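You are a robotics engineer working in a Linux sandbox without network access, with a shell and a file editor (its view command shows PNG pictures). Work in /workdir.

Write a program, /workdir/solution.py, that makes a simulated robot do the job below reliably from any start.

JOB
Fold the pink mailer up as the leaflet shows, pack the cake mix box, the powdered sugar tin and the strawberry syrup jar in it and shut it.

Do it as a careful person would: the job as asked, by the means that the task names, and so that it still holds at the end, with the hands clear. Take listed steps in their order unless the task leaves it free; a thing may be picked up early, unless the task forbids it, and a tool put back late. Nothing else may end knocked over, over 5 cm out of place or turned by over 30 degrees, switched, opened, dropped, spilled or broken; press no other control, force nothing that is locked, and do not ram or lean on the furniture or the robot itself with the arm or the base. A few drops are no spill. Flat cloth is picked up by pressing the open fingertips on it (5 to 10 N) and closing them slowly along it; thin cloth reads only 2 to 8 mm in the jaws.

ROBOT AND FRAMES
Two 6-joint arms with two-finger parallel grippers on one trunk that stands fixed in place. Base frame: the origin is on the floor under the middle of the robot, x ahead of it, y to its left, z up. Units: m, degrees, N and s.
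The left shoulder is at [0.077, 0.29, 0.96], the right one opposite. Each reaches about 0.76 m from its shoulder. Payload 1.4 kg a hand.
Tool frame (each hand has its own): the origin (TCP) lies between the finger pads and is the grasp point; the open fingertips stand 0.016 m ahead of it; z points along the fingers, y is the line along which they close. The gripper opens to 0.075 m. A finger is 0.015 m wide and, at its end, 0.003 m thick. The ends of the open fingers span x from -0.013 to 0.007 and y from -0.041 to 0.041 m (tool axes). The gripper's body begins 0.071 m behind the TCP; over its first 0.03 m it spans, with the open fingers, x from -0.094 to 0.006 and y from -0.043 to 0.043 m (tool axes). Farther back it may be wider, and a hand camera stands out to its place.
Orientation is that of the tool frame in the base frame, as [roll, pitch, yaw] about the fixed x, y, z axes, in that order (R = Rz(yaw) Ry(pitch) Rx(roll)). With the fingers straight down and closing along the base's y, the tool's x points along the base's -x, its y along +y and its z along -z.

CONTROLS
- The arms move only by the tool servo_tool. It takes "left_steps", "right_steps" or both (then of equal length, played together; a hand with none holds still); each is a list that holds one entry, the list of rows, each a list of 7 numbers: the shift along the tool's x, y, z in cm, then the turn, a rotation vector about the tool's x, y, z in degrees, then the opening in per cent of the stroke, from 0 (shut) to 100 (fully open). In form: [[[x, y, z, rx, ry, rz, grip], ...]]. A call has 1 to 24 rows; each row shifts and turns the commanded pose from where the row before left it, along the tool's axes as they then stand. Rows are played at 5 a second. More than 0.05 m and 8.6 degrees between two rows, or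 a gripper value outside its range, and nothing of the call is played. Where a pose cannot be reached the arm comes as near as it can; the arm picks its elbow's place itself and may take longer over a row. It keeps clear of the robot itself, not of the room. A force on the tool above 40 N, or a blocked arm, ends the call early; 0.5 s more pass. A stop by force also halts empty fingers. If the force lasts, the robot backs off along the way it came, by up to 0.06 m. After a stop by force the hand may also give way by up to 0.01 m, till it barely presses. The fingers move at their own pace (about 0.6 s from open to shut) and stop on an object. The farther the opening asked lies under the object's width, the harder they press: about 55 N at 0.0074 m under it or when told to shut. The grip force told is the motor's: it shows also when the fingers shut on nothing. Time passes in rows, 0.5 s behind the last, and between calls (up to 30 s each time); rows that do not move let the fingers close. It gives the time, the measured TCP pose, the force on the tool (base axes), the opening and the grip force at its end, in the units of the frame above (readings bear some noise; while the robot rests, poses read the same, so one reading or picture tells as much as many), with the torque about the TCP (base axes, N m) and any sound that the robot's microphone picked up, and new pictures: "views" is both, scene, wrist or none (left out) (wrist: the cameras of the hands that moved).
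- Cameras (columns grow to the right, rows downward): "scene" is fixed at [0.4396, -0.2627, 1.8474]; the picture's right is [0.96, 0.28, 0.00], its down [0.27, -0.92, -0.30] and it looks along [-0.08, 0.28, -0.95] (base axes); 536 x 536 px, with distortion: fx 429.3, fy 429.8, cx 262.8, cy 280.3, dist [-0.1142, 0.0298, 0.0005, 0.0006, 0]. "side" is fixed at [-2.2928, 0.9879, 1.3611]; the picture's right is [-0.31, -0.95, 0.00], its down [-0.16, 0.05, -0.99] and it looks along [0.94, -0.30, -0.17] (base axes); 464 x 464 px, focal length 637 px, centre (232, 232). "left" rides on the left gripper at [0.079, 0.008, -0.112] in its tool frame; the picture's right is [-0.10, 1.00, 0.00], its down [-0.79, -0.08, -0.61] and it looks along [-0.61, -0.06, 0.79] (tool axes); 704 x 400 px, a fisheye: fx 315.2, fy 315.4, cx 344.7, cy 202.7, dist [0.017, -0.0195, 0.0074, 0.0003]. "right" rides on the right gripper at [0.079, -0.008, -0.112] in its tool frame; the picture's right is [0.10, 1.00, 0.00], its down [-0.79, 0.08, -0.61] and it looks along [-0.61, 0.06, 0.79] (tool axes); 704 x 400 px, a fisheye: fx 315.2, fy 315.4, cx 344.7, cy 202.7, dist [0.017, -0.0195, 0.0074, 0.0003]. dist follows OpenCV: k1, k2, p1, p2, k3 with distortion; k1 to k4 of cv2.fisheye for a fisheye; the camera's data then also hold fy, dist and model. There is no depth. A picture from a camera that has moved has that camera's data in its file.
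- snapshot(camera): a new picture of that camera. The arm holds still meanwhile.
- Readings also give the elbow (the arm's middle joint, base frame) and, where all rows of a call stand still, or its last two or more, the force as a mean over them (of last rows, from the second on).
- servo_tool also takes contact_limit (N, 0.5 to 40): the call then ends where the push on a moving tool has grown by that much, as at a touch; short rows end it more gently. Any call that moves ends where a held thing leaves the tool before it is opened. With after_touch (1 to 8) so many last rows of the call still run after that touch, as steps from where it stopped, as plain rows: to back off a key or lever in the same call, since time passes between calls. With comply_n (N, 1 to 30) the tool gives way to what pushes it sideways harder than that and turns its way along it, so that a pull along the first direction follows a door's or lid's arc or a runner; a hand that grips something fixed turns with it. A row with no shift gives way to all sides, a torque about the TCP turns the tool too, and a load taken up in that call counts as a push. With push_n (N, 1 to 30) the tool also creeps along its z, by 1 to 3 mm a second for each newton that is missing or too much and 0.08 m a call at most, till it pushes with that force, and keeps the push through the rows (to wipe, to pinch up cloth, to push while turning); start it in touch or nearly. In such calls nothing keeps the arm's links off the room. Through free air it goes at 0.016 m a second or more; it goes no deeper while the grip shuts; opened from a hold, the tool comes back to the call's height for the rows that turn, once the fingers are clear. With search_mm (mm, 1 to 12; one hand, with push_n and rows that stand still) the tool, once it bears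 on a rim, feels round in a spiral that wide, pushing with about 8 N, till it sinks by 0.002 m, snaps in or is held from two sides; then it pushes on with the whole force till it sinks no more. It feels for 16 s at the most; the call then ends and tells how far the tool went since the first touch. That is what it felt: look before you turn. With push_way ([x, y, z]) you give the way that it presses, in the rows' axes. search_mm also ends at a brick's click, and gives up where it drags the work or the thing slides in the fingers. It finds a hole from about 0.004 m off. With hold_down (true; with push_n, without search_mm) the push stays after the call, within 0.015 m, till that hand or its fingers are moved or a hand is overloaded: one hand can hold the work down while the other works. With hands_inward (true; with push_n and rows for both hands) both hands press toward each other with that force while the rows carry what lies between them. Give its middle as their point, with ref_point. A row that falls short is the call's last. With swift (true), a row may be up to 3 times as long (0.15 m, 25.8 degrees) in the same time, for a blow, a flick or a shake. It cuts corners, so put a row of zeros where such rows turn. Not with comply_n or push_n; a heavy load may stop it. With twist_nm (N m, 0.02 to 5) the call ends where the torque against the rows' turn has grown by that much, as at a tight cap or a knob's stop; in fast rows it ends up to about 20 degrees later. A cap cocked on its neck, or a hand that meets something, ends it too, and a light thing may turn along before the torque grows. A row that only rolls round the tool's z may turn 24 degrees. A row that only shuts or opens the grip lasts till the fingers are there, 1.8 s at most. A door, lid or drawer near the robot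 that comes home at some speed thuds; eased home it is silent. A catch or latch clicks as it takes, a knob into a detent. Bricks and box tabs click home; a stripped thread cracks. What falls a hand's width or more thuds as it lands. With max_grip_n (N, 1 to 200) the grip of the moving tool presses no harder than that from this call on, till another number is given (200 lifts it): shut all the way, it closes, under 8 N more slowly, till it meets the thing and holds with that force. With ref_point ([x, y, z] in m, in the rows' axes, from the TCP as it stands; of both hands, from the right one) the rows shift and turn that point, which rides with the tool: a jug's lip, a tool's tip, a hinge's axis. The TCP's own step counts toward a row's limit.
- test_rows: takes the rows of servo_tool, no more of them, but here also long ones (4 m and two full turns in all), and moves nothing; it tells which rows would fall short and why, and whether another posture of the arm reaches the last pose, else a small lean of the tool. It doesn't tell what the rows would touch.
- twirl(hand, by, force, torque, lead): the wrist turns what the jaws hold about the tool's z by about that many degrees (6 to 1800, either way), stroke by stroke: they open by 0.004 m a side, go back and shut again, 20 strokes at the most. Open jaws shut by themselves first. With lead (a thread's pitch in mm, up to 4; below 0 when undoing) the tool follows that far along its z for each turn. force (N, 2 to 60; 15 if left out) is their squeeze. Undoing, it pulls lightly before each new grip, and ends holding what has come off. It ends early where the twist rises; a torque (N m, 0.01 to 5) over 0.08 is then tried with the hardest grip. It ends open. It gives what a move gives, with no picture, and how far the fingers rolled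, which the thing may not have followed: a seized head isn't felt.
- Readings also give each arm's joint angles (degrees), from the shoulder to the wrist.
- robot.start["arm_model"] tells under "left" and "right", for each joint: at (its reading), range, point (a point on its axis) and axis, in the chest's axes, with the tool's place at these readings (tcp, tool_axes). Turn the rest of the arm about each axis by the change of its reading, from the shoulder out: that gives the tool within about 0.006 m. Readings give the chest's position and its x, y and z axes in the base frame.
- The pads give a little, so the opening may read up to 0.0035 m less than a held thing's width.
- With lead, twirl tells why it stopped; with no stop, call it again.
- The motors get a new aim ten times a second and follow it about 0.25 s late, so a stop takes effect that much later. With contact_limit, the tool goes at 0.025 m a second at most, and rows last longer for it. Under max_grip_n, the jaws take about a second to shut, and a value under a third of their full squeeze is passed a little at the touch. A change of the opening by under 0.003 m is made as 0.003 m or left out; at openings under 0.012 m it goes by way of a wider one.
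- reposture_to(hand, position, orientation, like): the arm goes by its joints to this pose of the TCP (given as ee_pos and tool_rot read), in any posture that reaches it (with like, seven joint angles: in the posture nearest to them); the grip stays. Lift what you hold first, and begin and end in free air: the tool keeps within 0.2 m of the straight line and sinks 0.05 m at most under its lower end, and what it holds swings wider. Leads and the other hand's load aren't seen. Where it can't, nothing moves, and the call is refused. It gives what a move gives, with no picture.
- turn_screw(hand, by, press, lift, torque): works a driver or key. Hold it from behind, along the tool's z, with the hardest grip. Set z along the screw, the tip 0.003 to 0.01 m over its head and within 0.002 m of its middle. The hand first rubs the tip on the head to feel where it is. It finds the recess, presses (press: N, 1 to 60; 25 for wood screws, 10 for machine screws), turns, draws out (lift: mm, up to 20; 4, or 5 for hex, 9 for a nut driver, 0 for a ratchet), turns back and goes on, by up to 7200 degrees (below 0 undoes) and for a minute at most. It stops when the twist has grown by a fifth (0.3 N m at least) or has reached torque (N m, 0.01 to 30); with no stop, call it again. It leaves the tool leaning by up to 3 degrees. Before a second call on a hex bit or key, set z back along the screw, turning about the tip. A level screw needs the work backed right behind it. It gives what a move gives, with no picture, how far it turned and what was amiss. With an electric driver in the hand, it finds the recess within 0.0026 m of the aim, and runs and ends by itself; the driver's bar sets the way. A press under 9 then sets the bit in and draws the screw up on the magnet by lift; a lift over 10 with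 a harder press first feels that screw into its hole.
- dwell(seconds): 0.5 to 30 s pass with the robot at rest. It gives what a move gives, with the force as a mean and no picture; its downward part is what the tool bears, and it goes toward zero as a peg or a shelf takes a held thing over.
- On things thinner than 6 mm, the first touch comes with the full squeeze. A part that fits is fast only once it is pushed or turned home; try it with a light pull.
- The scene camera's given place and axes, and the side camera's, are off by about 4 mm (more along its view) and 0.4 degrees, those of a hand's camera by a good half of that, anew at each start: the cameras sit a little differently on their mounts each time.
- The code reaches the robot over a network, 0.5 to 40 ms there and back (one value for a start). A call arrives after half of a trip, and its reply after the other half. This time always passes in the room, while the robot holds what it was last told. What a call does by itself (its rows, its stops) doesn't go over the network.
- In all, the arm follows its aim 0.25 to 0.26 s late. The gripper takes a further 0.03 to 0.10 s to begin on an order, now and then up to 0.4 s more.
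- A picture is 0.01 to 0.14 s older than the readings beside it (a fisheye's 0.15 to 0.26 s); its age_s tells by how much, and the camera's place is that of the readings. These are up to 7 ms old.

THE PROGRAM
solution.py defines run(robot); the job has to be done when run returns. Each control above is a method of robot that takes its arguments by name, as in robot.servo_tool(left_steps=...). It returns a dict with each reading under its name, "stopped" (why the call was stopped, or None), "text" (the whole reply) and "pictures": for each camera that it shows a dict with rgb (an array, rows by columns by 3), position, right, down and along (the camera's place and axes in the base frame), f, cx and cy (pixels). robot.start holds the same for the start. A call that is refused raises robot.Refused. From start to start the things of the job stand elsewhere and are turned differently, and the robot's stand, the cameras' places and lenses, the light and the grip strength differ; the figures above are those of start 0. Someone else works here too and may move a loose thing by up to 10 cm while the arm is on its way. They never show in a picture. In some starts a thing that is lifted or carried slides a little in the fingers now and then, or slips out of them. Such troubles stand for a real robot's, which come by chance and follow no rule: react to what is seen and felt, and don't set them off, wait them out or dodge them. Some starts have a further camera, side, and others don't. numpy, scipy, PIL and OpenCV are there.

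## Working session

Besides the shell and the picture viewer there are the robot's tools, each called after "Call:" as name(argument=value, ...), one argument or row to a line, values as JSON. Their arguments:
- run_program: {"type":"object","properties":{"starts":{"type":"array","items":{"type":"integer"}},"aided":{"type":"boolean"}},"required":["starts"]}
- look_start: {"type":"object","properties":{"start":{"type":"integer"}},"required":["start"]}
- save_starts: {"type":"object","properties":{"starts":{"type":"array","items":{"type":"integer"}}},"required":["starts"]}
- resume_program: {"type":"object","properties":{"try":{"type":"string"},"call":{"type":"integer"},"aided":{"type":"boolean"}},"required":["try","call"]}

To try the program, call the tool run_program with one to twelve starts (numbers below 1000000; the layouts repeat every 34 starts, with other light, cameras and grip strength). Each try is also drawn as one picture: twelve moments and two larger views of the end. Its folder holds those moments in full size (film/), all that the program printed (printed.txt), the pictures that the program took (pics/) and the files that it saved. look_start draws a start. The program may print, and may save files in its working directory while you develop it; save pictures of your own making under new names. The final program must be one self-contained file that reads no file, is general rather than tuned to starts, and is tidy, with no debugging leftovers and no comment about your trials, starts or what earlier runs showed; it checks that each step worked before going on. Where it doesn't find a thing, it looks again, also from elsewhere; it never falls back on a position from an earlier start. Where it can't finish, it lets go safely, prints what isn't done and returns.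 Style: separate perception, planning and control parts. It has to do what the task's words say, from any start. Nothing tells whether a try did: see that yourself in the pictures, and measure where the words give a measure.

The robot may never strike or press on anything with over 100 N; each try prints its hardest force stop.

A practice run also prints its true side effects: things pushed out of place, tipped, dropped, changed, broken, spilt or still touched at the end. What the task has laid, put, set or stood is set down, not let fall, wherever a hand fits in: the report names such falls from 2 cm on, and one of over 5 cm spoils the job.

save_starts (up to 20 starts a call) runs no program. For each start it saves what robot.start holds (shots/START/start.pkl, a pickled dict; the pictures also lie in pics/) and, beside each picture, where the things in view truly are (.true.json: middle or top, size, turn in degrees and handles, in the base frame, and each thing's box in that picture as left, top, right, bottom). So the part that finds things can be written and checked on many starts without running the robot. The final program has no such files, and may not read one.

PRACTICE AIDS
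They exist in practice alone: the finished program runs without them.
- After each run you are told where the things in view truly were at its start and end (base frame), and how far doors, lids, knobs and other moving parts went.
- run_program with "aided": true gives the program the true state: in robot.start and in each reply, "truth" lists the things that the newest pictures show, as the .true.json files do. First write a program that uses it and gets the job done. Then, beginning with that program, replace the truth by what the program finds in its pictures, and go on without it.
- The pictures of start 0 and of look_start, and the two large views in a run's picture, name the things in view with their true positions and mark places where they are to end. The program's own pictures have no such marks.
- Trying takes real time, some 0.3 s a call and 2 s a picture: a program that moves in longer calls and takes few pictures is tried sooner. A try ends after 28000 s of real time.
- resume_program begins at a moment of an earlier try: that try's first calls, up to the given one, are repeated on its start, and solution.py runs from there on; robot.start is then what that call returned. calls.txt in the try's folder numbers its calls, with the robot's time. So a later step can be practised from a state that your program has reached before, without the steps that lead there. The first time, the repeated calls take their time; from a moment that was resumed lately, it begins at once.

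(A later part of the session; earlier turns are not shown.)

```bash
cd /workdir && sed -n '/^def roll_ways/,/^def carry_ways/p' src/f1_steps.py; cat src/c_mailer.py | sed -n 1,75p
```

```text
def roll_ways(mailer, side, along, camera, lean, tilt, radius=26):
    """Shut fingers lift a side by its edge. Then the jaws part, and the inner finger rolls it over the
    ears, close to the rim so that the rim takes its share of the bend, and closes it against the outer one."""
    outer, rim, inner = ('outer', side), ('rim', side), ('inner', side)
    E, start = mailer.crease(outer), mailer.angle(inner) + mailer.angle(rim)
    touch = (outer, rim, inner)
    finger = -1 if camera == 0 else 1

    def state(wall, top):
        share = np.interp(top - start, [0, 24, 100, 170], [0, 12, 80, 85])
        return {outer: wall, rim: share, inner: top - share}

    def spot(angles, r):
        return apply(inverse(E) @ mailer.bent(angles).frames()[inner], (side * (188 + r), side * along, 0))

    lift = []
    for wall, top, overlap, width in [(0, 0, 20, 0), (5, 14, 20, 0), (15, 27, 24, 0), (35, 27, 28, 10), (55, 26, 30, 30)]:
        angles = state(wall, start + top)
        edge, slope = spot(angles, 71), max(wall + start + top, 90 - tilt)
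        overlap = min(overlap, (edge[2] - 6) / sin(slope))
        point = edge + overlap * np.array([0, cos(slope), -sin(slope)]) - (4 - width / 10) * np.array([0, sin(slope), cos(slope)])
        w = way(E, point, camera, (lean, -tilt), width, finger, angles=angles, touch=touch)
        lift.append(w.pressing(E, np.array([0, 1.4, 1.3 * cos(wall + 20)]) * (wall > 0)))
    for wall, top, r, back, width, force in [(72, 21, 38, 24, 52, (1.3, 0)), (86, 18, radius, 20, 56, (1.8, -1)), (90, 35, radius, 18, 60, (3.8, -3)),
                                             (90, 75 - start, radius, 15, 62, (2.5, -4.5)), (90, 95 - start, radius, 14, 62, (1.2, -5))]:
        angles = state(wall, start + max(top, 18))
        w = way(E, spot(angles, r), camera, (lean, -back), width, finger, angles=angles, touch=touch)
        lift.append(touching(w, mailer, inner).pressing(E, (0, *force)))
    close = []
    for t, (top, r, back, slack, down) in zip(np.linspace(0, 1, 5), [(115, 0, 10, 9, 5), (135, 2, 4, 6, 5), (148, 8, 0, 4, 4), (156, 20, 0, 3, 2), (160, 33, 0, 3, 1)]):
        angles = state(90, top)
        point = spot(angles, radius + r) * (1 - t, 1, 1) + (t * side * 10, 0, 0)
        w = way(E, point, camera, (lean + t * (-side * WALL_LEAN - lean), -back), point[1] + 1.5 + slack, finger, angles=angles,
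                touch=touch + (('front ear', side), ('back ear', side), 'palm'))
        close.append(w.pressing(E, (0, 0, -down)))
    return [lift[0].moved(E, y=-50, z=50), lift[0].moved(E, y=-16)] + lift + close + [astride(mailer, side, 18, 13), astride(mailer, side, 13, 15, 22, 6)]


def astride(mailer, side, height, width, press=0, cant=0):
    """Jaws on both faces of a rolled side, leaning clear of the lid. From low enough the palm bears on the rim;
    a hand that is canted about it pushes the inner wall's foot outward."""
    angles = {('outer', side): 90, ('rim', side): 90, ('inner', side): 90}
    w = way(mailer.pose, (side * 104.5, 10, height), -90, (0, -WALL_LEAN), width, angles=angles,
            touch=(*angles, ('front ear', side), ('back ear', side), 'palm'))
    w.pose = w.pose @ about(rx(-cant * side * np.sign(w.pose[:3, 1] @ mailer.pose[:3, 0])), HEEL)
    return w.pressing(mailer.pose, (0.65 * side * cant, 0, -press), HEEL) if press else w


def seat_ways(mailer, side):
    down = astride(mailer, side, 20, 44)
    return [down.moved(down.pose, z=-85), down]


def seat_plan(planner, side):
    return planner.best([Option(0, HANDS[side > 0], seat_ways, side)])


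def roll_plan(planner, side):
    return planner.best([Option(0.004 * abs(lean - 25) + 0.01 * (35 - tilt) - 0.004 * along, HANDS[side > 0], roll_ways,
                                side, side * along, 90 + side * 90, -side * lean, tilt)
                         for along, lean, tilt in product((0, -12), (18, 25, 32), (35, 28))])


# Where the goods stand in the box, and how far the hand leans away from the lid to set them there.
PLACES = {'tin': ((32, 28), (38, 42)), 'cake': ((-32, 4), (26, 32)), 'jar': ((37, -28), (21, 26))}
WEIGHT = {'cake': 1.9, 'tin': 0.8, 'jar': 1.0}       # N


def grasp_of(good, lean, tilt=0, skew=0):
    """Open jaws round a good that stands at the origin, across its width."""
    F = frame(rz(skew) @ ry(tilt), (0, 0, good.size[2] - np.interp(lean, [45, 60], [17, 13])))
    return way(F, (0, 2 + lean / 20, 0), -90, (0, -lean), min(OPEN, good.size[0] + 22), touch=(good.name, 'board'), room=6)


def set_at(grasp, pose, **changes):
    return replace(grasp, pose=pose @ grasp.pose, **changes)


def take_ways(grasp, source):
    down = set_at(grasp, source)
    return [down.moved(down.pose, z=-15).moved(source, z=50), down]


def pack_ways(mailer, good, lean, spin, skew):
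    """Take a good from where it stands, and set it in its place in the box."""
    grasp, target = grasp_of(good, lean), mailer.pose @ frame(rz(skew), (*PLACES[good.name][0], CARD))
    put = set_at(grasp, target, width=good.size[0] + 7, room=1, touch=tuple(PLACES))
    return take_ways(grasp, good.pose @ frame(rz(spin))) + [put.moved(target, y=-20, z=100), put.moved(target, y=-3, z=45), put]


def pack_plan(planner, good):
    leans, spins, skews = PLACES[good.name][1], range(0, 360, 20 if good.round else 180), (0, 15, -15) if good.round else (0,)
    return planner.best([Option(0.004 * abs(skew) + 0.02 * abs(lean - leans[0]), hand, pack_ways, good, lean, spin, skew)
                         for hand, lean, spin, skew in product(HANDS, leans, spins, skews)])


def free_spots(planner, good, hand, far):
    """Poses on the table or the board, about `far` from the arm's foot, where a good may stand for a while."""
    board = planner.block('board')
    spots = np.array(list(product(range(280, 700, 20), range(-560, 560, 20), [TABLE])), float)
    radial = np.degrees(np.arctan2(*(spots - MOUNT[hand]).T[1::-1]))
    rim = np.vstack([good.outline, (good.outline + np.roll(good.outline, 1, 0)) / 2])
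    poses, worth = [], []
    for spin in (0,) if good.round else (0, 30, -30, 60, -60):
        turns = np.array([rz(a - 90 + spin) for a in radial])
        feet = spots[:, None] + (turns[:, :, :2] @ rim.T).transpose(0, 2, 1)
        on_board = -outside(apply(inverse(board.pose), spots), board.edges) - 35
        room = np.minimum(outside(apply(inverse(board.pose), feet), board.edges).min(1) - 12, -outside(spots, planner.table) - 25)
        room = np.minimum(np.maximum(room, on_board), outside(apply(inverse(planner.mailer.pose), feet), EDGES[0]).min(1) - 40)
        for b in planner.blocks:
            if b is not good and b is not board:
                room = np.minimum(room, outside(apply(inverse(b.pose), feet), b.edges).min(1) - 15)
        for k in np.flatnonzero(room > 0):
            poses.append(frame(turns[k], spots[k] + (0, 0, board.size[2] * (on_board[k] > 0))))
            worth.append(min(room[k], 25) - 0.15 * abs(np.linalg.norm(spots[k, :2] - MOUNT[hand][:2]) - far) - 0.2 * abs(spin))
    chosen = []
    for k in np.argsort(worth)[::-1]:
        if len(chosen) < 10 and all(max(np.divide(apart(poses[k], c), (45, 20))) > 1 for c in chosen):
            chosen.append(poses[k])
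    return chosen


def fetch_ways(_, good, grasp, spin, target=None):
    """Take a good and, if there is a target, set it down there."""
    ways = take_ways(grasp, good.pose @ frame(rz(spin)))
    if target is not None:
        over, put = take_ways(replace(grasp, width=min(OPEN, good.size[0] + 14)), target)
        ways += [over, put.moved(target, z=25), put]
    return ways


def take_plan(planner, good, hand):
    """Takes a good in whatever grasp reaches it."""
    slants = [(0, 0)] if good.round else list(product((0, 8, -8, 15, -15), (0, 10, -10, 18, -18)))
    grasps = [(0.003 * lean + 0.025 * np.hypot(*slant), grasp_of(good, lean, *slant)) for lean, slant in product((0, 15, 30, 42, 50, 55), slants)]
    spins = range(0, 360, 10 if good.round else 180)
    return planner.best([Option(cost, hand, fetch_ways, good, grasp, spin) for (cost, grasp), spin in product(grasps, spins)])


def take_value(planner, moved, good):
    """How well a good could be taken if things stood elsewhere; `moved` gives their motions by name."""
    supposed = planner.supposing(floor=0, blocks=[b.at(moved.get(b.name, np.eye(4)) @ b.pose) for b in planner.blocks])
    return max(take_plan(supposed, supposed.block(good.name), hand).value for hand in HANDS)


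def fetch_plan(planner, good):
    """Takes a far good and sets it down where it can be taken anew."""
    for plan in sorted((take_plan(planner, good, hand) for hand in HANDS), key=lambda p: -p.value):
        for take in plan.options:
            lean = np.degrees(np.arccos(-take.args[1].pose[2, 2]))
            for spot in free_spots(planner, good, take.hand, np.interp(lean, [30, 55], [440, 560])):
                puts = planner.best([Option(take.cost, take.hand, fetch_ways, *take.args, spot @ frame(rz(spin)))
                                     for spin in range(0, 360, 20 if good.round else 180)], floor=min(plan.value, 0.6 - take.cost) - 0.01)
                if puts.options and pack_plan(planner.supposing(floor=0.4), good.at(spot)).options:
                    return puts
    return Plan(planner.floor)


def nudge_ways(_, place, camera, lean, good):
    """Shut fingertips push one end of the cake box aside, so that it turns."""
    start = way(good.pose, (*place, 13), camera, lean, touch=('board',), room=5)
    end = replace(start.moved(good.pose, x=-np.sign(place[0]) * 48, y=-np.sign(place[1]) * 6), touch=('board', good.name))
    return [start.moved(good.pose, z=50), start, end.pressing(good.pose, (-np.sign(place[0]), 0, 0))]


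def nudge_plan(planner, good):
    """Turns a cake box that lies across the arms' way toward one of them."""
    plans, now = [Plan(planner.floor)], take_value(planner, {}, good)
    others = [b for b in planner.blocks if b.name in PLACES and b is not good]
    for face, end in product(SIDES, SIDES):
        motion = good.pose @ about(rz(face * end * 27), (0, -end * 25, 0)) @ inverse(good.pose)
        foot = apply(motion @ good.pose, np.c_[np.vstack([good.outline, good.outline * (1, 0)]), np.zeros(8)])
        gain = take_value(planner, {good.name: motion}, good) - now
        if gain > 0.15 and all(outside(apply(inverse(b.pose), foot), b.edges).min() > 0 for b in others):
            plan = planner.supposing(floor=0.3).best([o for hand in HANDS for o in hold_options(
                good.pose, hand, [(face * 43, end * 42)], nudge_ways, good, tilts=(22, 40, 50))])
            plans += [Plan(min(plan.value, now + gain), plan.options)] * bool(plan.options)
    return max(plans, key=lambda p: p.value)


def shove_ways(_, place, camera, lean, board, by):
    """Shut fingertips press on the board and take it along."""
    down = press_way(board.pose @ shift(z=board.size[2]), place, camera, lean, ('board',))
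    along = [replace(down.moved(np.eye(4), *by * t), touch=('board', 'palm', *PLACES)) for t in (0.5, 1)]
    return [down.moved(board.pose, z=45), down] + along + [along[-1].moved(board.pose, z=45)]


def shove_plan(planner, by):
    """Shifts the board by a vector. The nearer the fingers are to the line along which its middle goes, the less it turns."""
    board = planner.block('board')
    x, y, _ = unit(by) @ board.pose[:3, :3]
    places = sorted(product((-110, -80, -45, 0, 45, 80, 110), (-62, 0, 62)), key=lambda p: abs(p[0] * y - p[1] * x) - 0.2 * (p[0] * x + p[1] * y))
    return planner.best([o for hand in HANDS for o in hold_options(board.pose, hand, places, shove_ways, board, by, tilts=(22, 40, 52), step=0.025)])


def wing_ways(mailer, side, swing, start, end, last=174, radius=47):
    """Shut fingertips sweep a wing forward and round onto the lid. They push low down, so that the lid gives little."""
    name, M, first = ('wing', side), mailer.pose, mailer.angle(('wing', side))
    ways = []
    for a in np.r_[first - 6, np.linspace(first + 15, last, 9)]:
        angles = {name: a, 'lid': mailer.angle('lid') + 7 * cos(a) * (a > first)}
        point = apply(inverse(M) @ mailer.bent(angles).frames()[name], (side * (97 + radius), 200, 0))
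        lean = side * np.interp(a, [0, 70, 170], [start[0], 30, end[0]]), -np.interp(a, [15, 140], [start[1], end[1]])
        w = way(M, point, -90 - side * swing * np.clip(a / 140, 0, 1), lean, angles=angles, touch=(name, 'lid'))
        ways.append(touching(w, mailer, name, CREASE_MOMENT['wing'] / radius * (a > first)))
    return [ways[0].moved(M, x=side * 45, y=12, z=25), ways[0].moved(M, y=12)] + ways + [ways[6].moved(M, x=side * 30, y=-25, z=30)]


def wing_plan(planner, side):
    workers = [Option(0.002 * abs(swing) + 0.005 * start[1], HANDS[side > 0], wing_ways, side, swing, start, end)
               for swing, start, end in product((0, 30, -30), ((25, 0), (35, 0), (35, 10), (42, 20)), ((25, 50), (10, 50)))]
    states = [{('wing', side): a} for a in (0, 90, 160)]
    return planner.best_pair(workers, clamp_options(planner.mailer.angle('front'), [-side * x for x in (30, 55, 75)], states, 52, 24))


def twist_ways(mailer, along, skew, last):
    """Jaws that take the flap by its edge and turn it forward, while the lid stays where it is."""
    def holding(lid, flap, width=CARD):
        angles = {'lid': lid, 'flap': flap}
        F = mailer.bent(angles).frames()['flap'] @ frame(rx(-90), (along, 336, CARD / 2))
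        return way(F, (0, 0, -22), 90 - 90 * np.sign(skew), (skew, 0), width, angles=angles, touch=('flap',), room=8)

    start, free = holding(mailer.angle('lid'), mailer.angle('flap'), 44), holding(5, last, 30)
    turned = [holding(3, a).pressing(mailer.pose, (0, 1, -4)) for a in np.linspace(mailer.angle('flap') + 12, last, 6)]
    return [start.moved(start.pose, z=-40), start] + turned + [free, free.moved(free.pose, z=-55)]


def over_lid(mailer, along, skew, lid, flap, lean, slack):
    """Jaws across the crease between lid and flap: one tip on the flap, the other `slack` off the lid."""
    angles = {'lid': lid, 'flap': flap}
    frames, F = mailer.bent(angles).frames(), mailer.pose @ frame(rx(lean))
    point = apply(frames['flap'], (along, 269.5 + FLAP_GRIP, 0))
    width = apply(inverse(frames['lid']), point)[2] / -(frames['lid'][:3, 2] @ F[:3, 1]) + slack
    camera = 90 - 90 * np.sign(skew)
    return way(F, apply(inverse(F), point), camera, (skew, 0), width, int(cos(camera)), angles=angles, touch=('lid', 'flap'), room=5)


def lid_ways(mailer, first, along, skew, final, tuck=128):
    """The jaws bend the flap under the lid, swing the lid down by it and lead the flap in behind the front
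    wall. Then the lower fingertip comes off, and the upper one takes the lid home."""
    M = mailer.pose
    fold = [over_lid(mailer, along, skew, 3, first, 0, 27).moved(M, z=14)]
    for lid, flap, slack, force in [(5, first + 3, 27, (0.3, -5)), (8, 96, 26, (0.7, -5.5)), (7, 114, 26, (1, -5.5)),
                                    (5, tuck + 4, 22, (1, -4.5)), (6, tuck + 3, 0, (0.5, -3))]:
        fold.append(over_lid(mailer, along, skew, lid, flap, 0, slack).pressing(M, (0, *force)))
    spot = apply(inverse(mailer.bent(fold[-1].angles).frames()['lid']) @ fold[-1].pose, fold[-1].at * (1, -1, 1))

    def on_lid(lid, flap, gap, press):
        angles = {'lid': lid, 'flap': flap}
        frames = mailer.bent(angles).frames()
        upper = apply(inverse(M) @ frames['lid'], spot)
        lower = apply(inverse(M) @ frames['flap'], (along, 269.5 + np.interp(gap, [0, 25], [FLAP_GRIP, 12]), -gap))
        _, y, z = upper - lower
        F = M @ frame(rx(np.degrees(np.arctan2(z, y))), upper)
        w = way(F, (0, 0, 0), 90 - 90 * np.sign(skew), (np.interp(lid, [10, 60], [skew, final]), 0), np.hypot(y, z), -np.sign(skew),
                angles=angles, touch=('lid', 'flap'), room=4)
        return w.pressing(M, (0, 0, -press), w.at * (1, gap > 0, 1))

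    swing = [on_lid(*state) for state in [(18, tuck + 2, 0, 2.2), (33, tuck + 1, 0, 2.4), (47, tuck, 0, 2.6), (59, tuck - 3, 0, 3), (68, 115, 0, 3)]]
    home = [on_lid(*state) for state in [(70, 105, 4, 3), (73, 101, 14, 3), (81, 96, 24, 3.5), (90, 90, 25, 4)]]
    return [fold[0].moved(fold[0].pose, z=-35)] + fold + swing + home + [home[-1].moved(M, z=70)]


def lid_plan(planner):
    """One hand turns the flap level, and the other one takes it over from there."""
    mailer, plans = planner.mailer, [Plan(planner.floor)]
    for (hand, side), last in product(zip(HANDS, (-1, 1)), (80, 70)):
        shut = planner.best([Option(0.004 * (skew + final) + 0.002 * along, hand, lid_ways, last, side * along, side * skew, side * final)
                             for along, skew, final in product((15, 30), (26, 33, 40), (8, 16, 26))])
        if shut.options:
            beside = planner.rate(hand, shut.ways(mailer)[hand][:3])[1]
            twists = [Option(0.003 * skew + 0.002 * abs(along - 50), OTHER[hand], twist_ways, -side * along, -side * skew, last)
                      for along, skew in product((50, 65, 35), (32, 42, 50))]
            twist = planner.best([o for o in twists if arms_gap(planner.rate(o.hand, o.ways(mailer)[-3:])[1], beside) > 0.5])
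            if twist.options:
                plans.append(Plan(min(shut.value, twist.value) - 0.02 * (80 - last), twist.options + shut.options))
    return max(plans, key=lambda p: p.value)


def drag_ways(mailer, place, camera, lean, target):
    """Shut fingertips press on the base and go along with it to the target pose."""
    over, down = hold_ways(mailer, place, camera, lean, DRAG_PRESS, [])
    motions = [blend(mailer.pose, target, t) @ inverse(mailer.pose) for t in np.linspace(0, 1, 4)]
    ways = [replace(down, pose=m @ down.pose, carry=m) for m in motions]
    return [over] + ways + [ways[-1].moved(target, z=45)]


def drag_plan(planner, target):
    left, right = (hold_options(planner.mailer.pose, hand, [(side * 140, 0), (side * 130, -30), (side * 140, 35), (side * 90, -40), (side * 75, 30)], drag_ways, target)
                   for hand, side in zip(HANDS, (-1, 1)))
    first = []
    for _ in range(4):
        first += planner.best([o for o in right if o not in first]).options
    return planner.best_pair(first, left)


def carry_ways(mailer, side, target):
# ---------------------------------------------------------------------------------------------
# Model of the mailer
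# Its frame lies on the table under the middle of the base: x to the right, y toward the lid.
# A side is 1 (right) or -1 (left). A crease's angle is 0 when flat and 90 in the finished box.
# ---------------------------------------------------------------------------------------------

CARD = 3
SIDES = (1, -1)


@dataclass
class Panel:
    parent: object
    crease: tuple       # a point on the crease, in the flat blank
    outward: float      # heading from the crease to the free edge
    length: float
    outline: list


def _panels():
    def both(half):
        return half + [(-x, y) for x, y in half[::-1]]

    panels = {
        'base': Panel(None, (0, 0), 0, 0, both([(108.2, -66.5), (108.2, 66.5)])),
        'front': Panel('base', (0, -66.5), -90, 73, both([(1, -128.5), (7, -131), (11, -139.2), (105, -139.2), (105, -66.5)])),
        'back': Panel('base', (0, 66.5), 90, 73, both([(105, 66.5), (105, 139.4)])),
        'lid': Panel('back', (0, 139.4), 90, 130, both([(97, 139.4), (97, 269.5)])),
        'flap': Panel('lid', (0, 269.5), 90, 66.5, both([(92, 269.5), (92, 320), (88, 330), (78, 336)]))}
    for s in SIDES:
        for name, parent, crease, length, outline in [
                ('front ear', 'front', (105, -100), 62,
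                 [(105, -137.5), (141, -135.5), (167, -121), (167, -74), (164, -70), (105, -70)]),
                ('back ear', 'back', (105, 100), 62,
                 [(105, 70), (164, 70), (167, 74), (167, 121), (141, 135.5), (105, 137.5)]),
                ('outer', 'base', (108.2, 0), 73, [(108.2, -66.8), (181.3, -66.8), (181.3, 66.8), (108.2, 66.8)]),
                ('rim', ('outer', s), (181.3, 0), 6.7, [(181.3, -66.8), (188, -63), (188, 63), (181.3, 66.8)]),
                ('inner', ('rim', s), (188, 0), 71,
                 [(188, -63), (259, -60), (259, -46), (262, -44), (262, -24), (259, -22),
                  (259, 22), (262, 24), (262, 44), (259, 46), (259, 60), (188, 63)]),
                ('wing', 'lid', (97, 218), 64,
                 [(97, 141), (117, 149), (133, 159.5), (146, 174), (161, 197), (161, 240), (97, 262)])]:
            panels[name, s] = Panel(parent, (s * crease[0], crease[1]), 90 - 90 * s, length,
                                    [(s * x, y) for x, y in outline[::s]])
    return panels


PANELS = _panels()
NAMES = list(PANELS)


def edge_lines(outline, count=12):
    """Lines (a, b, c) round an outline's hull; a x + b y + c is how far a point lies outside of each."""
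    lines = ConvexHull(outline).equations
    return np.resize(lines, (count, 3))


def outside(points, edges):
    """How far points lie outside of an outline that is given by its lines."""
    return (points[..., :2] @ edges[:, :2].T + edges[:, 2]).max(-1)


EDGES = np.array([edge_lines(p.outline) for p in PANELS.values()])


@dataclass
class Mailer:
    pose: np.ndarray
    angles: dict = field(default_factory=dict)

    def angle(self, name):
        return self.angles.get(name, 0.0)

    def bent(self, angles):
        return Mailer(self.pose, {**self.angles, **angles})
```

```bash
cd /workdir && for s in 3 12 17 23 30 15; do echo "#### $s"; awk '/^== 9 /{f=1} /^== 11 /{f=0} f' runs/083_start$s/log.txt | grep -E "roll|x\(|closed|broke" | awk '/roll/{k=0} {k++; if(k==1||k>6) print substr($0,1,120)} /broke off/{exit}' ; done
```

```text
#### 3
 -440  rollR 0.76 (263,0,5) cam-98 lean(35,-25)
       x(0,-2,0)  R e(-2,-1,0) F(2,0,3) w61 | r.ri=16 r.in=58
       x(0,-2,1)  R e(3,-1,-4) F(1,-1,2) w61 | r.in=92
       x(0,-2,1)  R e(5,-2,-1) F(0,0,5) w41 | r.frea=89 r.ou=83 r.ri=14 r.in=112
       x(1,-2,1)  R e(-3,-4,0) F(0,-1,4) w33 | r.ou=87 r.in=124
       x(1,-2,1)  R e(0,-6,-3) F(0,0,2) w33 | r.ou=90 r.in=138
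       x(1,-2,0)  R e(-3,-1,3) F(-1,-1,3) w33 | 
       x(2,-2,-1)  R e(-5,4,7) F(-1,-1,3) w33 | r.ri=15
     closed  R e(-4,4,5) F(-1,-1,1) w11 L e(-3,-1,-1) F(0,-2,9) w2 | r.ri=54 r.in=123
 -522  rollL 0.92 (-263,0,4) cam-82 lean(-35,-25)
       x(0,2,1)  L e(-1,-3,-1) F(-2,-2,4) w61 | l.ri=20 l.in=59
       x(0,2,1)  L e(-5,-2,-5) F(-1,-2,5) w61 | l.in=94
       x(1,2,1)  L e(0,-3,-1) F(0,-3,4) w41 | l.frea=89 l.ou=83 l.ri=17 l.in=109
       x(1,2,1)  L e(4,-4,-2) F(2,0,4) w34 | l.ou=87 l.in=122
       x(1,2,2)  L e(0,-5,-5) F(1,-1,2) w32 | l.ou=90 l.in=138
       x(2,2,1)  L e(3,0,3) F(1,-1,2) w32 | 
       x(2,2,0)  L e(4,6,8) F(1,-1,4) w32 | 
     closed  L e(5,8,7) F(1,1,1) w13 R e(3,-4,-2) F(1,-1,7) w8 | l.ri=50 l.in=124
#### 12
 -642  rollR 1.00 (263,0,6) cam-98 lean(35,-25)
       x(0,-2,0)  R e(-3,-4,-1) F(2,-1,4) w62 | r.ri=14 r.in=52
       x(0,-2,0)  R e(9,-5,-8) F(1,-1,4) w62 | r.ou=84 r.in=93
       x(1,-1,-1)  R e(6,-5,-1) F(3,-2,5) w41 | r.frea=104 r.ou=86 r.ri=11 r.in=105
       x(1,-1,0)  R e(-1,-2,-4) F(2,-1,4) w34 | r.frea=89 r.in=120
       x(1,-1,1)  R e(0,-3,-5) F(2,-1,2) w31 | r.ou=90 r.in=137
       x(1,-2,1)  R e(-2,1,-1) F(-2,-1,2) w31 | fr=87 r.in=140
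       x(1,-1,0)  R e(-2,3,7) F(-1,-1,3) w34 | l.baea=73
     closed  R e(-4,4,7) F(1,-1,4) w14 L e(-3,2,-1) F(1,3,8) w2 | r.ri=49 r.in=125
 -740  rollL 0.96 (-264,0,4) cam-82 lean(-35,-25)
       x(-1,3,2)  L e(0,-4,-3) F(-2,0,4) w61 | l.ri=27 l.in=50
       x(-1,3,3)  L e(-1,-4,-3) F(0,-1,4) w61 | l.ri=50
       x(-1,3,3)  L e(-2,-4,-2) F(0,-3,3) w41 | l.ou=85 l.ri=71 l.in=54
       x(-1,3,3)  L e(1,-4,-2) F(1,1,3) w36 | l.frea=89 l.ou=87 l.ri=66 l.in=73
       x(0,3,3)  L e(-3,-6,-3) F(2,0,3) w33 | l.ou=88 l.ri=77 l.in=79
       x(0,2,2)  L e(-3,-3,-2) F(1,-1,2) w33 | l.ri=80 l.in=83
       x(0,2,3)  L e(-2,4,2) F(1,0,1) w33 | 
     closed  L e(4,5,2) F(0,2,-2) w12 R e(2,-6,-4) F(2,0,8) w9 | l.ri=69 l.in=107
#### 17
 -406  rollR 1.00 (265,0,4) cam-98 lean(35,-25)
       x(1,-2,0)  R e(-3,-1,-1) F(0,-1,3) w60 | r.ri=15 r.in=58
       x(1,-2,1)  R e(2,-2,-6) F(1,-2,3) w60 | r.ou=88 r.in=96
       x(1,-2,1)  R e(4,-2,-3) F(-1,-2,3) w42 | r.frea=89 r.ou=84 r.ri=11 r.in=114
       x(2,-1,-1)  R e(-2,-5,4) F(1,-3,6) w35 | r.in=117
       x(2,-2,0)  R e(-3,-6,-4) F(0,-2,2) w29 | r.ou=90 r.in=139
       x(2,-2,-1)  R e(-4,0,3) F(-1,0,3) w32 | 
       x(3,-2,-2)  R e(-5,5,9) F(-1,-1,3) w32 | 
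     closed  R e(-4,7,10) F(-1,2,2) w12 L e(-3,0,0) F(-1,-2,11) w2 | r.ri=53 r.in=122
 -491  rollL 0.89 (-263,0,5) cam-79 lean(-35,-32)
       x(0,2,2)  L e(-3,-3,-3) F(-3,-2,5) w61 | l.ri=34 l.in=48
       x(0,2,1)  L e(-4,-3,-3) F(-2,1,6) w61 | l.ri=61
       x(0,2,1)  L e(3,-1,0) F(-1,-2,6) w41 | l.ou=83 l.ri=66 l.in=56
       x(1,3,2)  L e(3,-3,-1) F(0,0,4) w36 | l.frea=89 l.ou=87 l.ri=67 l.in=72
       x(1,3,1)  L e(0,-6,-3) F(1,0,3) w32 | l.ri=79 l.in=74
       x(2,3,1)  L e(0,-2,0) F(0,-1,2) w32 | l.ou=89 l.ri=83
       x(2,3,0)  L e(1,4,3) F(1,-1,2) w32 | M(387,54,-92) l.ri=85 l.in=76
     closed  L e(4,5,4) F(1,0,1) w14 R e(5,1,0) F(2,-1,9) w8 | l.ri=69 l.in=108
#### 23
 -488  rollR 1.00 (263,0,6) cam-98 lean(35,-25)
       x(0,-3,3)  R e(-1,-2,-1) F(2,-1,3) w63 | r.ri=14 r.in=55
       x(0,-3,3)  R e(1,-2,-3) F(1,-1,4) w63 | r.in=82
       x(0,-2,2)  R e(8,-2,-1) F(1,-1,4) w41 | r.frea=89 r.ou=84 r.ri=11 r.in=113
       x(1,-2,2)  R e(-2,-3,1) F(-1,-1,4) w35 | r.baea=89 r.ou=85 r.in=119
       x(1,-2,3)  R e(1,-5,-6) F(0,-1,3) w32 | r.ou=90 r.in=140
       x(1,-2,2)  R e(-1,0,2) F(-2,0,3) w32 | 
       x(2,-1,1)  R e(-1,5,9) F(-1,-1,5) w32 | M(402,141,-77) l.baea=67
     closed  R e(-4,6,7) F(1,1,3) w13 L e(-2,2,-1) F(2,2,5) w2 | r.ri=52 r.in=123
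 -586  rollL 0.91 (-265,0,4) cam-82 lean(-35,-25)
       x(0,3,2)  L e(-1,-3,-3) F(-2,0,4) w63 | l.ri=32 l.in=51
       x(0,3,3)  L e(-4,-3,-4) F(0,1,5) w63 | l.ri=57
       x(0,3,3)  L e(0,-2,0) F(-1,-3,5) w41 | l.ou=84 l.ri=70 l.in=53
       x(1,3,2)  L e(4,-1,1) F(1,0,4) w35 | l.frea=89 l.ou=86 l.ri=66 l.in=70
       x(1,3,2)  L e(0,-4,-1) F(2,0,3) w32 | l.ou=88 l.ri=77 l.in=77
       x(2,3,0)  L e(0,-1,1) F(2,-1,2) w32 | l.ri=82 l.in=80
       x(2,2,-1)  L e(-1,4,4) F(0,-1,2) w32 | l.ri=84
     closed  L e(6,6,3) F(2,3,1) w13 R e(1,-4,-3) F(1,-2,7) w9 | l.ri=70 l.in=106
#### 30
 -439  rollR 1.00 (263,0,6) cam-98 lean(35,-25)
       x(0,-3,2)  R e(-1,-2,-1) F(2,-2,4) w61 | r.ri=15 r.in=60
       x(0,-3,2)  R e(2,-2,-4) F(1,-1,5) w61 | r.in=91
       x(0,-2,2)  R e(6,-3,0) F(0,-2,5) w42 | r.frea=89 r.baea=95 r.ou=85 r.ri=13 r.in=112
       x(0,-2,2)  R e(-5,-4,-2) F(-1,-1,4) w35 | r.baea=90 r.ou=87 r.ri=11 r.in=123
       x(1,-3,2)  R e(-2,-5,-4) F(-1,-2,3) w29 | r.ou=90 r.in=139
       x(1,-3,1)  R e(-2,-2,3) F(-2,-1,3) w33 | 
       x(2,-2,0)  R e(-5,5,8) F(-2,-1,2) w33 | r.ri=14
     closed  R e(-4,6,6) F(-2,1,2) w13 L e(-4,1,-2) F(0,-2,11) w2 | r.ri=50 r.in=124
 -533  rollL 0.92 (-264,0,4) cam-82 lean(-35,-25)
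       x(-3,3,3)  L e(3,-4,-4) F(-2,0,5) w61 | l.ri=24 l.in=60
       x(-3,3,3)  L e(2,-10,-9) F(1,1,4) w61 | l.ri=28 l.in=87
       x(-3,3,3)  L e(3,-11,-5) F(0,-1,6) w41 | l.ou=84 l.ri=22 l.in=104
       x(-2,3,3)  L e(1,-14,-9) F(2,0,3) w34 | l.frea=90 l.baea=90 l.ou=89 l.in=126
A move broke off: a hand is caught on something
#### 15
 -746  rollL 0.82 (-268,0,4) cam-82 lean(-35,-25)
       x(-2,3,3)  L e(2,-10,-7) F(-3,-2,4) w61 | l.baea=90 l.ri=27 l.in=52
       x(-1,3,3)  L e(0,-10,-8) F(-2,-2,4) w62 | l.ri=55
       x(-1,3,3)  L e(-1,-8,-4) F(0,-3,6) w42 | l.frea=89 l.ou=84 l.ri=67 l.in=57
       x(-1,3,3)  L e(4,-7,-7) F(1,-1,3) w36 | l.ou=87 l.ri=61 l.in=82
       x(-1,3,3)  L e(-4,-8,-11) F(0,-2,1) w33 | l.ou=89 l.ri=68 l.in=98
       x(-1,3,3)  L e(-4,-5,-8) F(1,-1,1) w33 | l.in=101
       x(-1,3,3)  L e(-5,-2,-6) F(1,0,2) w33 | l.in=104
     closed  L e(8,4,-6) F(3,1,0) w11 R e(9,-7,0) F(0,0,3) w2 | l.in=110
 -873  rollR 0.87 (267,-12,4) cam-98 lean(35,-25)
```

```bash
cd /workdir && awk '/^== 8 /{f=1} f' runs/083_start15/log.txt | awk '{print substr($0,1,150)} /broke off/{n++; if(n>=2) exit}' | grep -v "x(.* L e" | head -70
```

```text
== 8 raise_back[] t=655 call 598 cpu 143
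  stand crank (335,-120,-90) 0.10 
 -598  dragRL 0.95 (140,0,3) cam-125 lean(0,0) || (-130,-30,3) cam-16 lean(0,0)
     slid  R e(27,-7,-1) F(-1,-1,0) w0 L e(2,2,-4) F(5,-1,9) w0 | M(330,-159,-115) r.baea=81
   108  c(-10,-3,-10) r.baea-5 | 
  stand crank (335,-120,-90) 0.10 
 -623  dragRL 1.00 (140,0,3) cam-131 lean(0,0) || (-140,0,3) cam-31 lean(0,0)
     slid  R e(24,1,-3) F(-2,-1,1) w0 L e(1,2,-6) F(3,-4,9) w0 | M(327,-123,-103) r.baea=103 l.in=16
   112  c(-21,-2,-13) | r.baea=82
  stand crank (335,-120,-90) 0.10 
 -644  dragRL 1.00 (140,0,3) cam-137 lean(0,0) || (-140,0,3) cam-41 lean(0,0)
     slid  R e(27,-2,-2) F(-1,0,1) w0 L e(1,-1,-5) F(4,0,10) w0 | M(328,-120,-101) r.baea=90
   116  c(-20,0,-11) | r.baea=82
  stand crank (335,-120,-90) 0.10 
 -665  dragRL 1.00 (140,0,3) cam-139 lean(0,0) || (-140,0,3) cam-43 lean(0,0)
     slid  R e(21,-4,-2) F(-2,0,1) w0 L e(3,-1,-5) F(3,0,8) w0 | r.baea=85
   120  c(-19,-1,-10) | r.baea=82
  stand crank (335,-120,-90) 0.10 
 -686  dragRL 1.00 (140,0,3) cam-140 lean(0,0) || (-140,0,3) cam-43 lean(0,0)
     slid  R e(23,-3,-3) F(-1,-1,0) w0 L e(2,-2,-5) F(4,0,8) w0 | r.baea=85
   124  c(-18,0,-10) | r.baea=82
 -707  crankR 0.03 (105,102,45) cam-90 lean(0,24)
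     gripped  R e(5,2,2) F(1,-1,2) w2 | M(327,-125,-100) r.baea=91
     cranked  R e(7,4,3) F(-1,-2,5) w2 | M(374,-143,-94) ba=61 r.baea=74
     stop  R e(8,-21,-9) F(2,-1,13) w2 | M(368,-144,-95) ba=92
   127  c(-30,-1,5) d(-13,5,0) r.baea-5 | M(362,-145,-96) ba=87 r.baea=72
== 9 lock_side[] t=795 call 746 cpu 165
 -746  rollL 0.82 (-268,0,4) cam-82 lean(-35,-25)
   128  r.baea-5 | 
     closed  L e(8,4,-6) F(3,1,0) w11 R e(9,-7,0) F(0,0,3) w2 | l.in=110
     pressed  L e(4,-1,-8) F(3,0,24) w16 | l.ri=69 89.9/69.4/268.4
     pressed  L e(6,-2,-9) F(6,0,25) w15 |  89.9/69.4/268.4
     pressed  L e(4,-2,-8) F(4,0,27) w16 | l.in=107 89.8/69.6/266.6
    849.8 heard: click, click
     pressed  L e(6,-2,-10) F(7,0,27) w16 | l.ri=81 l.in=99 89.7/81.0/270.0
!! 851.7 row 6 (left hand): the held thing left the tool
== 10 lock_side[] t=855 call 823 cpu 166
 -823   129  d(-14,-6,0) | M(358,-143,-96) r.baea=69
  stand box (380,-95,-92) 0.30 
 -835   130  d(-9,-1,0) | M(391,-91,-92)
 -840  back_earR 0.15 (146,35,46) cam-98 lean(24,-34)
     bent  R e(-10,21,28) F(0,-1,0) w0 | r.baea=83
   132  | r.baea=64
 -851  back_earR 0.07 (150,38,46) cam-98 lean(24,-34)
     bent  R e(-10,23,32) F(1,-1,0) w0 | r.baea=82
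   134  | r.baea=64
 -862  back_earR 0.09 (150,39,46) cam-98 lean(24,-34)
     bent  R e(-10,24,33) F(1,-2,0) w0 | M(392,-87,-92) li=-2 r.baea=82 r.wi=-2
   136  | r.baea=64
 -873  rollR 0.87 (267,-12,4) cam-98 lean(35,-25)
   137  d(-13,-4,0) | 
A move broke off: a hand is caught on something
   138  d(-7,-1,0) | M(388,-86,-93) r.in=19
 -891  back_earR -0.01 (150,38,46) cam-98 lean(24,-34)
     bent  R e(-10,22,30) F(2,-3,0) w0 | r.baea=83
   140  d(-12,-4,0) | r.baea=64
 -902  back_earR -0.08 (150,38,46) cam-98 lean(24,-34)
     bent  R e(-10,24,31) F(1,-2,1) w0 | r.baea=83
   142  | r.baea=64
 -913  back_earR -0.06 (150,38,46) cam-98 lean(24,-34)
     bent  R e(-10,27,33) F(1,-2,1) w0 | r.baea=82
   144  | r.baea=64
 -924  rollR 0.86 (266,-12,4) cam-98 lean(35,-25)
A move broke off: a hand is caught on something
```

```bash
cd /workdir && sed -n 1,60p runs/083_start15/log.txt | cut -c1-150
```

```text
== 0 get_bearings[] t=0 call 0 cpu 0
   001  c(-77,-103,-34) d(-14,-7,1) | M(286,-96,-125)
   003  d(-13,-1,0) | 
   005  005l:15/15 | 
   find leaflet 008r 0.55 (733,-36,-95)
   find board 008r 0.61 (390,-559,-53)
   find cake 008r 0.74 (449,-639,-49) d(-18,4)
   find tin 008r 0.75 (410,-565,-53) d(-13,-3)
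   find jar 008r 0.89 (332,-515,-53) d(-17,0)
   017  018r:114/144 | 
   find leaflet 018r 0.54 (731,-23,-89)
   find board 018r 0.57 (393,-569,-53)
   find cake 018r 0.75 (448,-639,-50) d(-19,4)
   find tin 018r 0.75 (409,-566,-53) d(-14,-4)
   find jar 018r 0.89 (332,-514,-53) d(-17,1)
   find board 019r 0.60 (395,-575,-52) d(-20,0)
   find cake 019r 0.75 (450,-647,-48) d(-17,-4)
   find tin 019r 0.79 (409,-566,-52) d(-14,-4)
   find jar 019r 0.94 (335,-517,-52) d(-14,-2)
== 1 fold[('inner', 1)] t=49 call 34 cpu 18
  stand inner (325,-180,-120) 0.40 
 -34  dragRL 0.91 (140,0,4) cam-105 lean(11,19) || (-140,0,3) cam-167 lean(0,0)
!? 49.4 r (row 9: the arm would meet the robot's body; short by 0.01 m and 2.0 degrees; no clea
     slid  R e(10,-9,-5) F(-2,3,4) w0 L e(10,-10,-6) F(-2,4,4) w0 | M(335,-171,-119)
   022  c(-5,9,2) | 
 -53  pinch_liftR 0.79 (191,20,5) cam-90 lean(2,15)
     above  R e(0,-1,1) F(0,0,1) w75 | 
     shut  R e(9,1,-8) F(-1,-4,19) w68 | 
     top 50  R e(10,9,-4) F(0,-1,13) w67 | M(339,-164,-119) r.ri=2 r.in=46
   025  c(11,14,-1) | M(344,-156,-119) r.ri=-2 r.in=15
== 2 fold[('inner', -1)] t=91 call 76 cpu 23
 -76  pinch_liftR 1.00 (-191,0,2) cam90 lean(-2,0)
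     above  R e(-2,-3,3) F(-2,-4,-1) w75 | 
     shut  R e(3,1,-11) F(2,-2,18) w66 | 
     top 50  R e(-6,19,-7) F(2,6,23) w64 | M(343,-171,-121) l.in=46
   028  | M(343,-161,-120) l.in=14
== 3 fold['front'] t=124 call 109 cpu 25
 -109  pinch_liftR 0.98 (-30,-71,3) cam-0 lean(0,-2)
     above  R e(0,-1,0) F(-1,1,1) w73 | 
     shut  R e(-1,-1,-6) F(0,-2,20) w62 | 
     top 50  R e(-4,30,-18) F(1,0,10) w19 | M(351,-167,-121)
   031  | M(336,-156,-121)
 -132  pinch_liftR 0.96 (-30,-71,3) cam-0 lean(0,-2)
     above  R e(1,0,-1) F(0,0,0) w73 | 
     shut  R e(1,-2,-6) F(0,-2,23) w59 | 
!! 172.8 row 4 (right hand): the force on the tool passed its limit at 40 N (the readings are from after the stop)
A move broke off: stopped in row 4 (right hand): the force on the tool passed its limit at 40 N (the readings are from after the stop); the commanded 
   034  c(13,-9,-1) | M(347,-163,-121)
 -159  pinch_liftR 0.85 (-30,-72,3) cam-0 lean(0,-2)
     above  R e(1,0,-1) F(1,0,-2) w75 | 
     shut  R e(1,2,-7) F(0,-6,25) w64 | 
     top 50  R e(-3,27,-17) F(2,0,11) w27 | M(354,-168,-122)
   037  c(-19,15,3) | M(328,-147,-118) fr=4
  stand front (325,-120,-130) 0.30 
 -186  dragRL 1.00 (140,0,3) cam18 lean(0,0) || (-140,0,3) cam-123 lean(0,0)
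     slid  R e(-4,7,-5) F(0,-4,7) w0 L e(6,5,-7) F(-5,0,6) w0 | M(342,-118,-129)
 -207  pinch_liftR 0.96 (-30,-72,3) cam-0 lean(0,-2)
   043  ba-3 li+3 | 
     above  R e(0,0,1) F(0,0,-1) w75 | 
     shut  R e(0,1,-7) F(1,-6,24) w64 | fr=1
```

```bash
cd /workdir && for s in 12 9 24 23 17 3 28 30; do echo "#### $s"; awk '/^== 3 /{f=1} /^== 4 /{f=0} f' runs/083_start$s/log.txt | grep -vE "above|^ +[0-9]+ +(c\(|\|)[^f]*$" | cut -c1-125 | sed -E 's/ +/ /g'; done | head -150
```

```text
#### 12
== 3 fold['front'] t=104 call 87 cpu 23
 stand front (345,180,-50) 0.30 
 -87 dragRL 1.00 (140,0,3) cam-4 lean(0,0) || (-140,0,3) cam-48 lean(0,0)
 slid R e(8,4,-4) F(-4,-2,4) w0 L e(-11,5,-4) F(2,0,2) w0 | M(328,190,-91)
 stand front (345,180,-50) 0.30 
 -104 dragRL 1.00 (140,0,3) cam24 lean(0,0) || (-140,0,3) cam-62 lean(0,0)
 slid R e(5,2,-6) F(-6,-3,4) w0 L e(-18,-2,-3) F(1,0,2) w0 | M(338,196,-73)
 stand front (345,180,-50) 0.30 
 -121 dragRL 0.95 (130,-30,3) cam6 lean(0,0) || (-140,0,3) cam-78 lean(0,0)
 slid R e(6,-3,-6) F(-4,-3,5) w0 L e(-16,-3,-3) F(1,1,1) w0 | M(359,184,-60)
 stand front (345,180,-50) 0.30 
 -138 dragRL 0.95 (130,-30,3) cam-10 lean(0,0) || (-140,0,3) cam168 lean(0,0)
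 slid R e(4,2,-5) F(-4,-4,4) w0 L e(-12,-3,-3) F(2,1,0) w0 | M(363,188,-53)
 -155 pinch_liftL 1.00 (30,-71,3) cam180 lean(0,-2)
 shut L e(0,-3,-5) F(-1,-3,23) w61 | 
 top 16 L e(1,23,-5) F(-1,-2,20) w43 | M(373,196,-52)
 043 ba-3 | M(362,185,-52)
 -178 pinch_liftL 0.96 (30,-72,4) cam-180 lean(8,-2)
 045 ba-3 | 
 shut L e(5,-4,-6) F(0,-4,24) w58 | 
 top 0 L e(5,-4,-6) F(0,-4,24) w58 | 
 046 ba-3 li+3 | 
 -197 pinch_liftL 0.87 (-30,-72,4) cam-180 lean(8,-2)
 048 ba-3 r.ou-3 | 
 shut L e(6,-3,-5) F(0,-4,25) w58 | 
 top 0 L e(6,-3,-5) F(0,-4,25) w58 | 
 049 ba-3 li+3 r.ou-3 | M(368,189,-53)
 -216 pinch_liftL 0.82 (30,-71,4) cam-180 lean(8,-2)
 051 ba-3 li+3 r.ou-3 | 
 shut L e(6,-3,-6) F(-1,-4,24) w60 | 
 top 16 L e(7,10,-7) F(0,-1,17) w35 | 
 -237 pinch_liftL 0.78 (60,-72,4) cam180 lean(-8,-2)
 054 ba-3 li+3 r.ou-3 | 
 shut L e(-5,1,-5) F(1,-6,24) w66 | 
 top 50 L e(-3,6,-1) F(0,-3,15) w66 | fr=47
 055 ba-3 li+3 | fr=16
 -266 scoopRL 0.84 (30,-149,13) cam-178 lean(15,-15) || (0,22,6) cam-98 lean(-40,3)
 fold R e(0,5,4) F(1,-7,5) w23 L e(-6,-6,-8) F(2,1,16) w0 | fr=138 r.frea=-6 l.frea=-6
 crush 23 R e(1,-9,-10) F(-1,1,19) w25 L e(-7,-5,-1) F(0,-1,23) w0 | fr=151 r.frea=-32 l.frea=-32
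 059 | M(368,186,-53) fr=88 r.frea=-16 l.frea=-16
#### 9
== 3 fold['front'] t=116 call 93 cpu 23
 stand front (325,90,-60) 0.30 
 -93 dragRL 1.00 (140,0,3) cam-95 lean(0,0) || (-140,0,3) cam-41 lean(0,0)
 slid R e(3,0,-4) F(-1,3,3) w0 L e(-1,-5,-1) F(-1,1,1) w0 | M(322,103,-60)
 -112 pinch_liftL 0.97 (30,-72,4) cam-180 lean(8,-2)
 shut L e(3,-2,-2) F(1,-4,25) w62 | M(318,100,-60)
 top 50 L e(8,19,-20) F(-2,-1,9) w0 | 
 -141 pinch_liftL 0.87 (60,-72,4) cam-180 lean(8,-2)
 shut L e(4,-1,-3) F(-4,-3,26) w63 | 
 top 50 L e(5,10,-5) F(1,0,15) w45 | fr=9
 034 c(-10,-8,-2) | M(303,86,-62) fr=14
 stand front (325,90,-60) 0.30 
 -166 dragRL 1.00 (140,0,3) cam-59 lean(0,0) || (-140,0,3) cam150 lean(0,0)
 036 037l:95/128 | 
 slid R e(5,5,-5) F(-3,-2,5) w0 L e(17,-7,0) F(-1,0,1) w0 | M(323,88,-59)
 -183 scoopRL 0.73 (55,-150,11) cam180 lean(0,-15) || (0,22,6) cam-109 lean(-39,11)
 fold R e(6,-77,0) F(0,-14,9) w25 L e(-11,1,-7) F(-2,4,20) w0 | M(328,93,-56) fr=56 l.frea=-6
 crush 23 R e(2,-32,-8) F(1,-7,21) w28 L e(-25,-7,-15) F(0,0,12) w0 | M(382,129,-55) fr=35 l.frea=-1
 042 c(64,43,4) | M(387,132,-55) fr=29
 -225 scoopRL 0.79 (55,-143,26) cam180 lean(0,-15) || (0,22,6) cam-148 lean(-30,27)
 fold R e(-1,2,2) F(1,-7,5) w26 L e(-3,2,-3) F(0,1,22) w0 | fr=137 r.frea=-5 l.frea=-5
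 crush 26 R e(0,-15,-9) F(0,-1,23) w26 L e(-26,-38,-13) F(1,-7,31) w0 | fr=144 r.frea=-17 l.frea=-13
!! 315.5 row 12 (right hand): the held thing left the tool
 046 | M(392,135,-55) fr=85 r.frea=-4 l.frea=-0
#### 24
== 3 fold['front'] t=130 call 129 cpu 26
 stand front (365,30,-70) 0.30 
 -129 dragRL 1.00 (140,0,3) cam-51 lean(0,0) || (-140,0,3) cam-144 lean(0,0)
 slid R e(5,-4,-6) F(-3,0,4) w0 L e(0,0,-3) F(-1,3,4) w0 | M(369,35,-71)
 -148 pinch_liftL 0.97 (30,-71,4) cam180 lean(-8,-2)
 038 d(-6,-5,-1) | 
 shut L e(-6,-4,-5) F(-1,-2,28) w65 | M(365,33,-71)
 top 50 L e(-4,3,4) F(-1,-1,21) w64 | fr=49
 039 ba-3 | M(372,34,-70) fr=18
 -177 scoopRL 0.84 (55,-149,14) cam4 lean(30,-15) || (0,22,6) cam-100 lean(-40,4)
 fold R e(0,3,5) F(0,-5,5) w26 L e(-9,-3,-9) F(-4,2,22) w0 | fr=138 r.frea=-6 l.frea=-6
 crush 23 R e(8,-4,-6) F(-1,3,20) w27 L e(-15,-21,-12) F(2,-7,19) w0 | M(392,38,-72) fr=134 r.frea=-1 l.frea=-1
!! 220.1 row 8 (right hand): the held thing left the tool
 043 c(57,2,-6) ba-3 l.frea+5 | M(428,39,-75) fr=76
 -229 scoopRL 0.82 (55,-97,59) cam4 lean(30,-12) || (0,22,6) cam-89 lean(-40,-3)
 045 ba-3 l.frea+5 | 
 fold R e(1,4,3) F(1,-5,5) w23 L e(-7,-8,-11) F(-1,3,19) w0 | fr=139 r.frea=-8 l.frea=-8
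 crush 26 R e(3,-4,-13) F(0,1,21) w24 L e(-4,-2,-6) F(0,-2,23) w0 | fr=158 r.frea=-52 l.frea=-52
 047 c(10,4,1) ba-3 li+3 | M(439,42,-74) fr=92 r.frea=-35 l.frea=-35
#### 23
== 3 fold['front'] t=141 call 141 cpu 25
 -141 pinch_liftL 0.95 (-30,-72,4) cam180 lean(-8,-2)
 shut L e(1,-2,0) F(0,-5,27) w62 | M(395,119,-72)
 top 50 L e(4,37,-11) F(-2,5,16) w10 | M(412,126,-71)
 035 ba-3 | M(392,121,-69)
 -168 pinch_liftL 0.91 (-30,-72,4) cam180 lean(-8,-2)
 037 ba-3 | 
 shut L e(-5,0,0) F(0,-4,30) w64 | 
 top 50 L e(-4,5,6) F(-1,-1,20) w64 | fr=48
 038 ba-3 | fr=16
 -197 scoopRL 0.88 (55,-149,13) cam4 lean(30,-15) || (0,22,4) cam-91 lean(-10,20)
 040 041l:99/133 | 
 fold R e(2,-3,0) F(0,-5,6) w23 L e(-2,2,-4) F(-1,2,24) w0 | fr=138 r.frea=-6 l.frea=-6
 crush 23 R e(6,-10,-8) F(0,0,23) w26 L e(3,-10,-1) F(-1,-1,22) w0 | fr=150 r.frea=-29 l.frea=-29
 042 c(10,0,1) ba-3 | M(400,122,-68) fr=87 r.frea=-14 l.frea=-14
#### 17
== 3 fold['front'] t=113 call 93 cpu 23
 stand front (345,60,-60) 0.30 
 -93 dragRL 1.00 (140,0,3) cam-56 lean(0,0) || (-140,0,3) cam-59 lean(0,0)
 slid R e(1,-3,-4) F(-4,0,6) w0 L e(10,-2,-2) F(-2,2,2) w0 | M(344,58,-60)
 -114 pinch_liftL 1.00 (30,-71,3) cam180 lean(0,-2)
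 030 ba-3 | 
 shut L e(-1,-4,-4) F(-1,-3,25) w61 | 
 top 50 L e(0,5,7) F(-1,-2,20) w61 | fr=48
 031 | fr=17
 -139 scoopRL 0.84 (55,-149,14) cam180 lean(0,-15) || (0,22,6) cam-110 lean(-38,11)
 fold R e(0,4,3) F(0,-4,5) w24 L e(-9,-7,-8) F(2,2,18) w0 | fr=138 r.frea=-7 l.frea=-7
 crush 23 R e(1,-1,-7) F(0,-1,19) w23 L e(-10,-12,-6) F(-1,-1,21) w0 | fr=153 r.frea=-39 l.frea=-39
 035 c(13,8,2) | M(358,67,-58) fr=89 r.frea=-23 l.frea=-23
#### 3
== 3 fold['front'] t=119 call 108 cpu 24
 -108 pinch_liftL 0.97 (30,-71,4) cam-180 lean(8,-2)
 030 d(-12,-5,0) | 
 shut L e(4,7,-4) F(-2,-7,24) w66 | 
 top 50 L e(5,7,-4) F(-1,-2,15) w66 | fr=50
 031 | M(339,30,-58) fr=16
 -137 scoopRL 0.90 (30,-149,13) cam-178 lean(15,-15) || (0,22,4) cam-118 lean(-20,9)
 fold R e(1,-1,2) F(0,-5,6) w24 L e(-6,-3,-7) F(2,2,19) w0 | fr=138 r.frea=-5 l.frea=-5
 crush 23 R e(2,-9,-7) F(0,-1,20) w24 L e(-12,-12,-5) F(0,-2,21) w0 | fr=151 r.frea=-32 l.frea=-32
 035 c(11,6,1) | M(348,37,-57) fr=88 r.frea=-16 l.frea=-16
#### 28
== 3 fold['front'] t=104 call 93 cpu 22
 -93 pinch_liftL 1.00 (30,-71,3) cam180 lean(0,-2)
 shut L e(-4,2,-4) F(0,-3,23) w66 | M(365,207,-69)
 top 50 L e(-5,5,-1) F(-2,-2,17) w65 | fr=48
 027 | M(370,208,-69) fr=18
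 -122 scoopRL 0.88 (55,-149,15) cam4 lean(30,-15) || (0,22,4) cam-80 lean(-21,7)
 fold R e(1,3,6) F(1,-7,6) w26 L e(-4,-1,-8) F(1,2,17) w0 | fr=139 r.frea=-7 l.frea=-7
 crush 23 R e(6,3,-6) F(-1,2,19) w25 L e(0,5,-5) F(0,-1,17) w0 | fr=156 r.frea=-48 l.frea=-48
 031 ba-3 | fr=92 r.frea=-33 l.frea=-33
#### 30
== 3 fold['front'] t=103 call 91 cpu 22
 -91 pinch_liftL 1.00 (30,-72,3) cam180 lean(0,-2)
 shut L e(-6,-1,-3) F(-1,-3,29) w65 | 
 top 50 L e(-2,21,-18) F(0,1,12) w11 | M(357,35,-58) fr=11
 -120 scoopRL 0.90 (30,-150,10) cam-178 lean(15,-15) || (0,22,4) cam-118 lean(-20,9)
 fold R e(-1,1,1) F(2,-6,7) w23 L e(-6,-4,-6) F(-1,3,26) w0 | fr=139 r.frea=-8 l.frea=-8
 crush 23 R e(0,-9,-9) F(0,-1,20) w24 L e(-16,-19,-9) F(0,-1,22) w0 | fr=151 r.frea=-33 l.frea=-33
 031 c(10,7,1) | M(349,33,-56) fr=88 r.frea=-16 l.frea=-16
```

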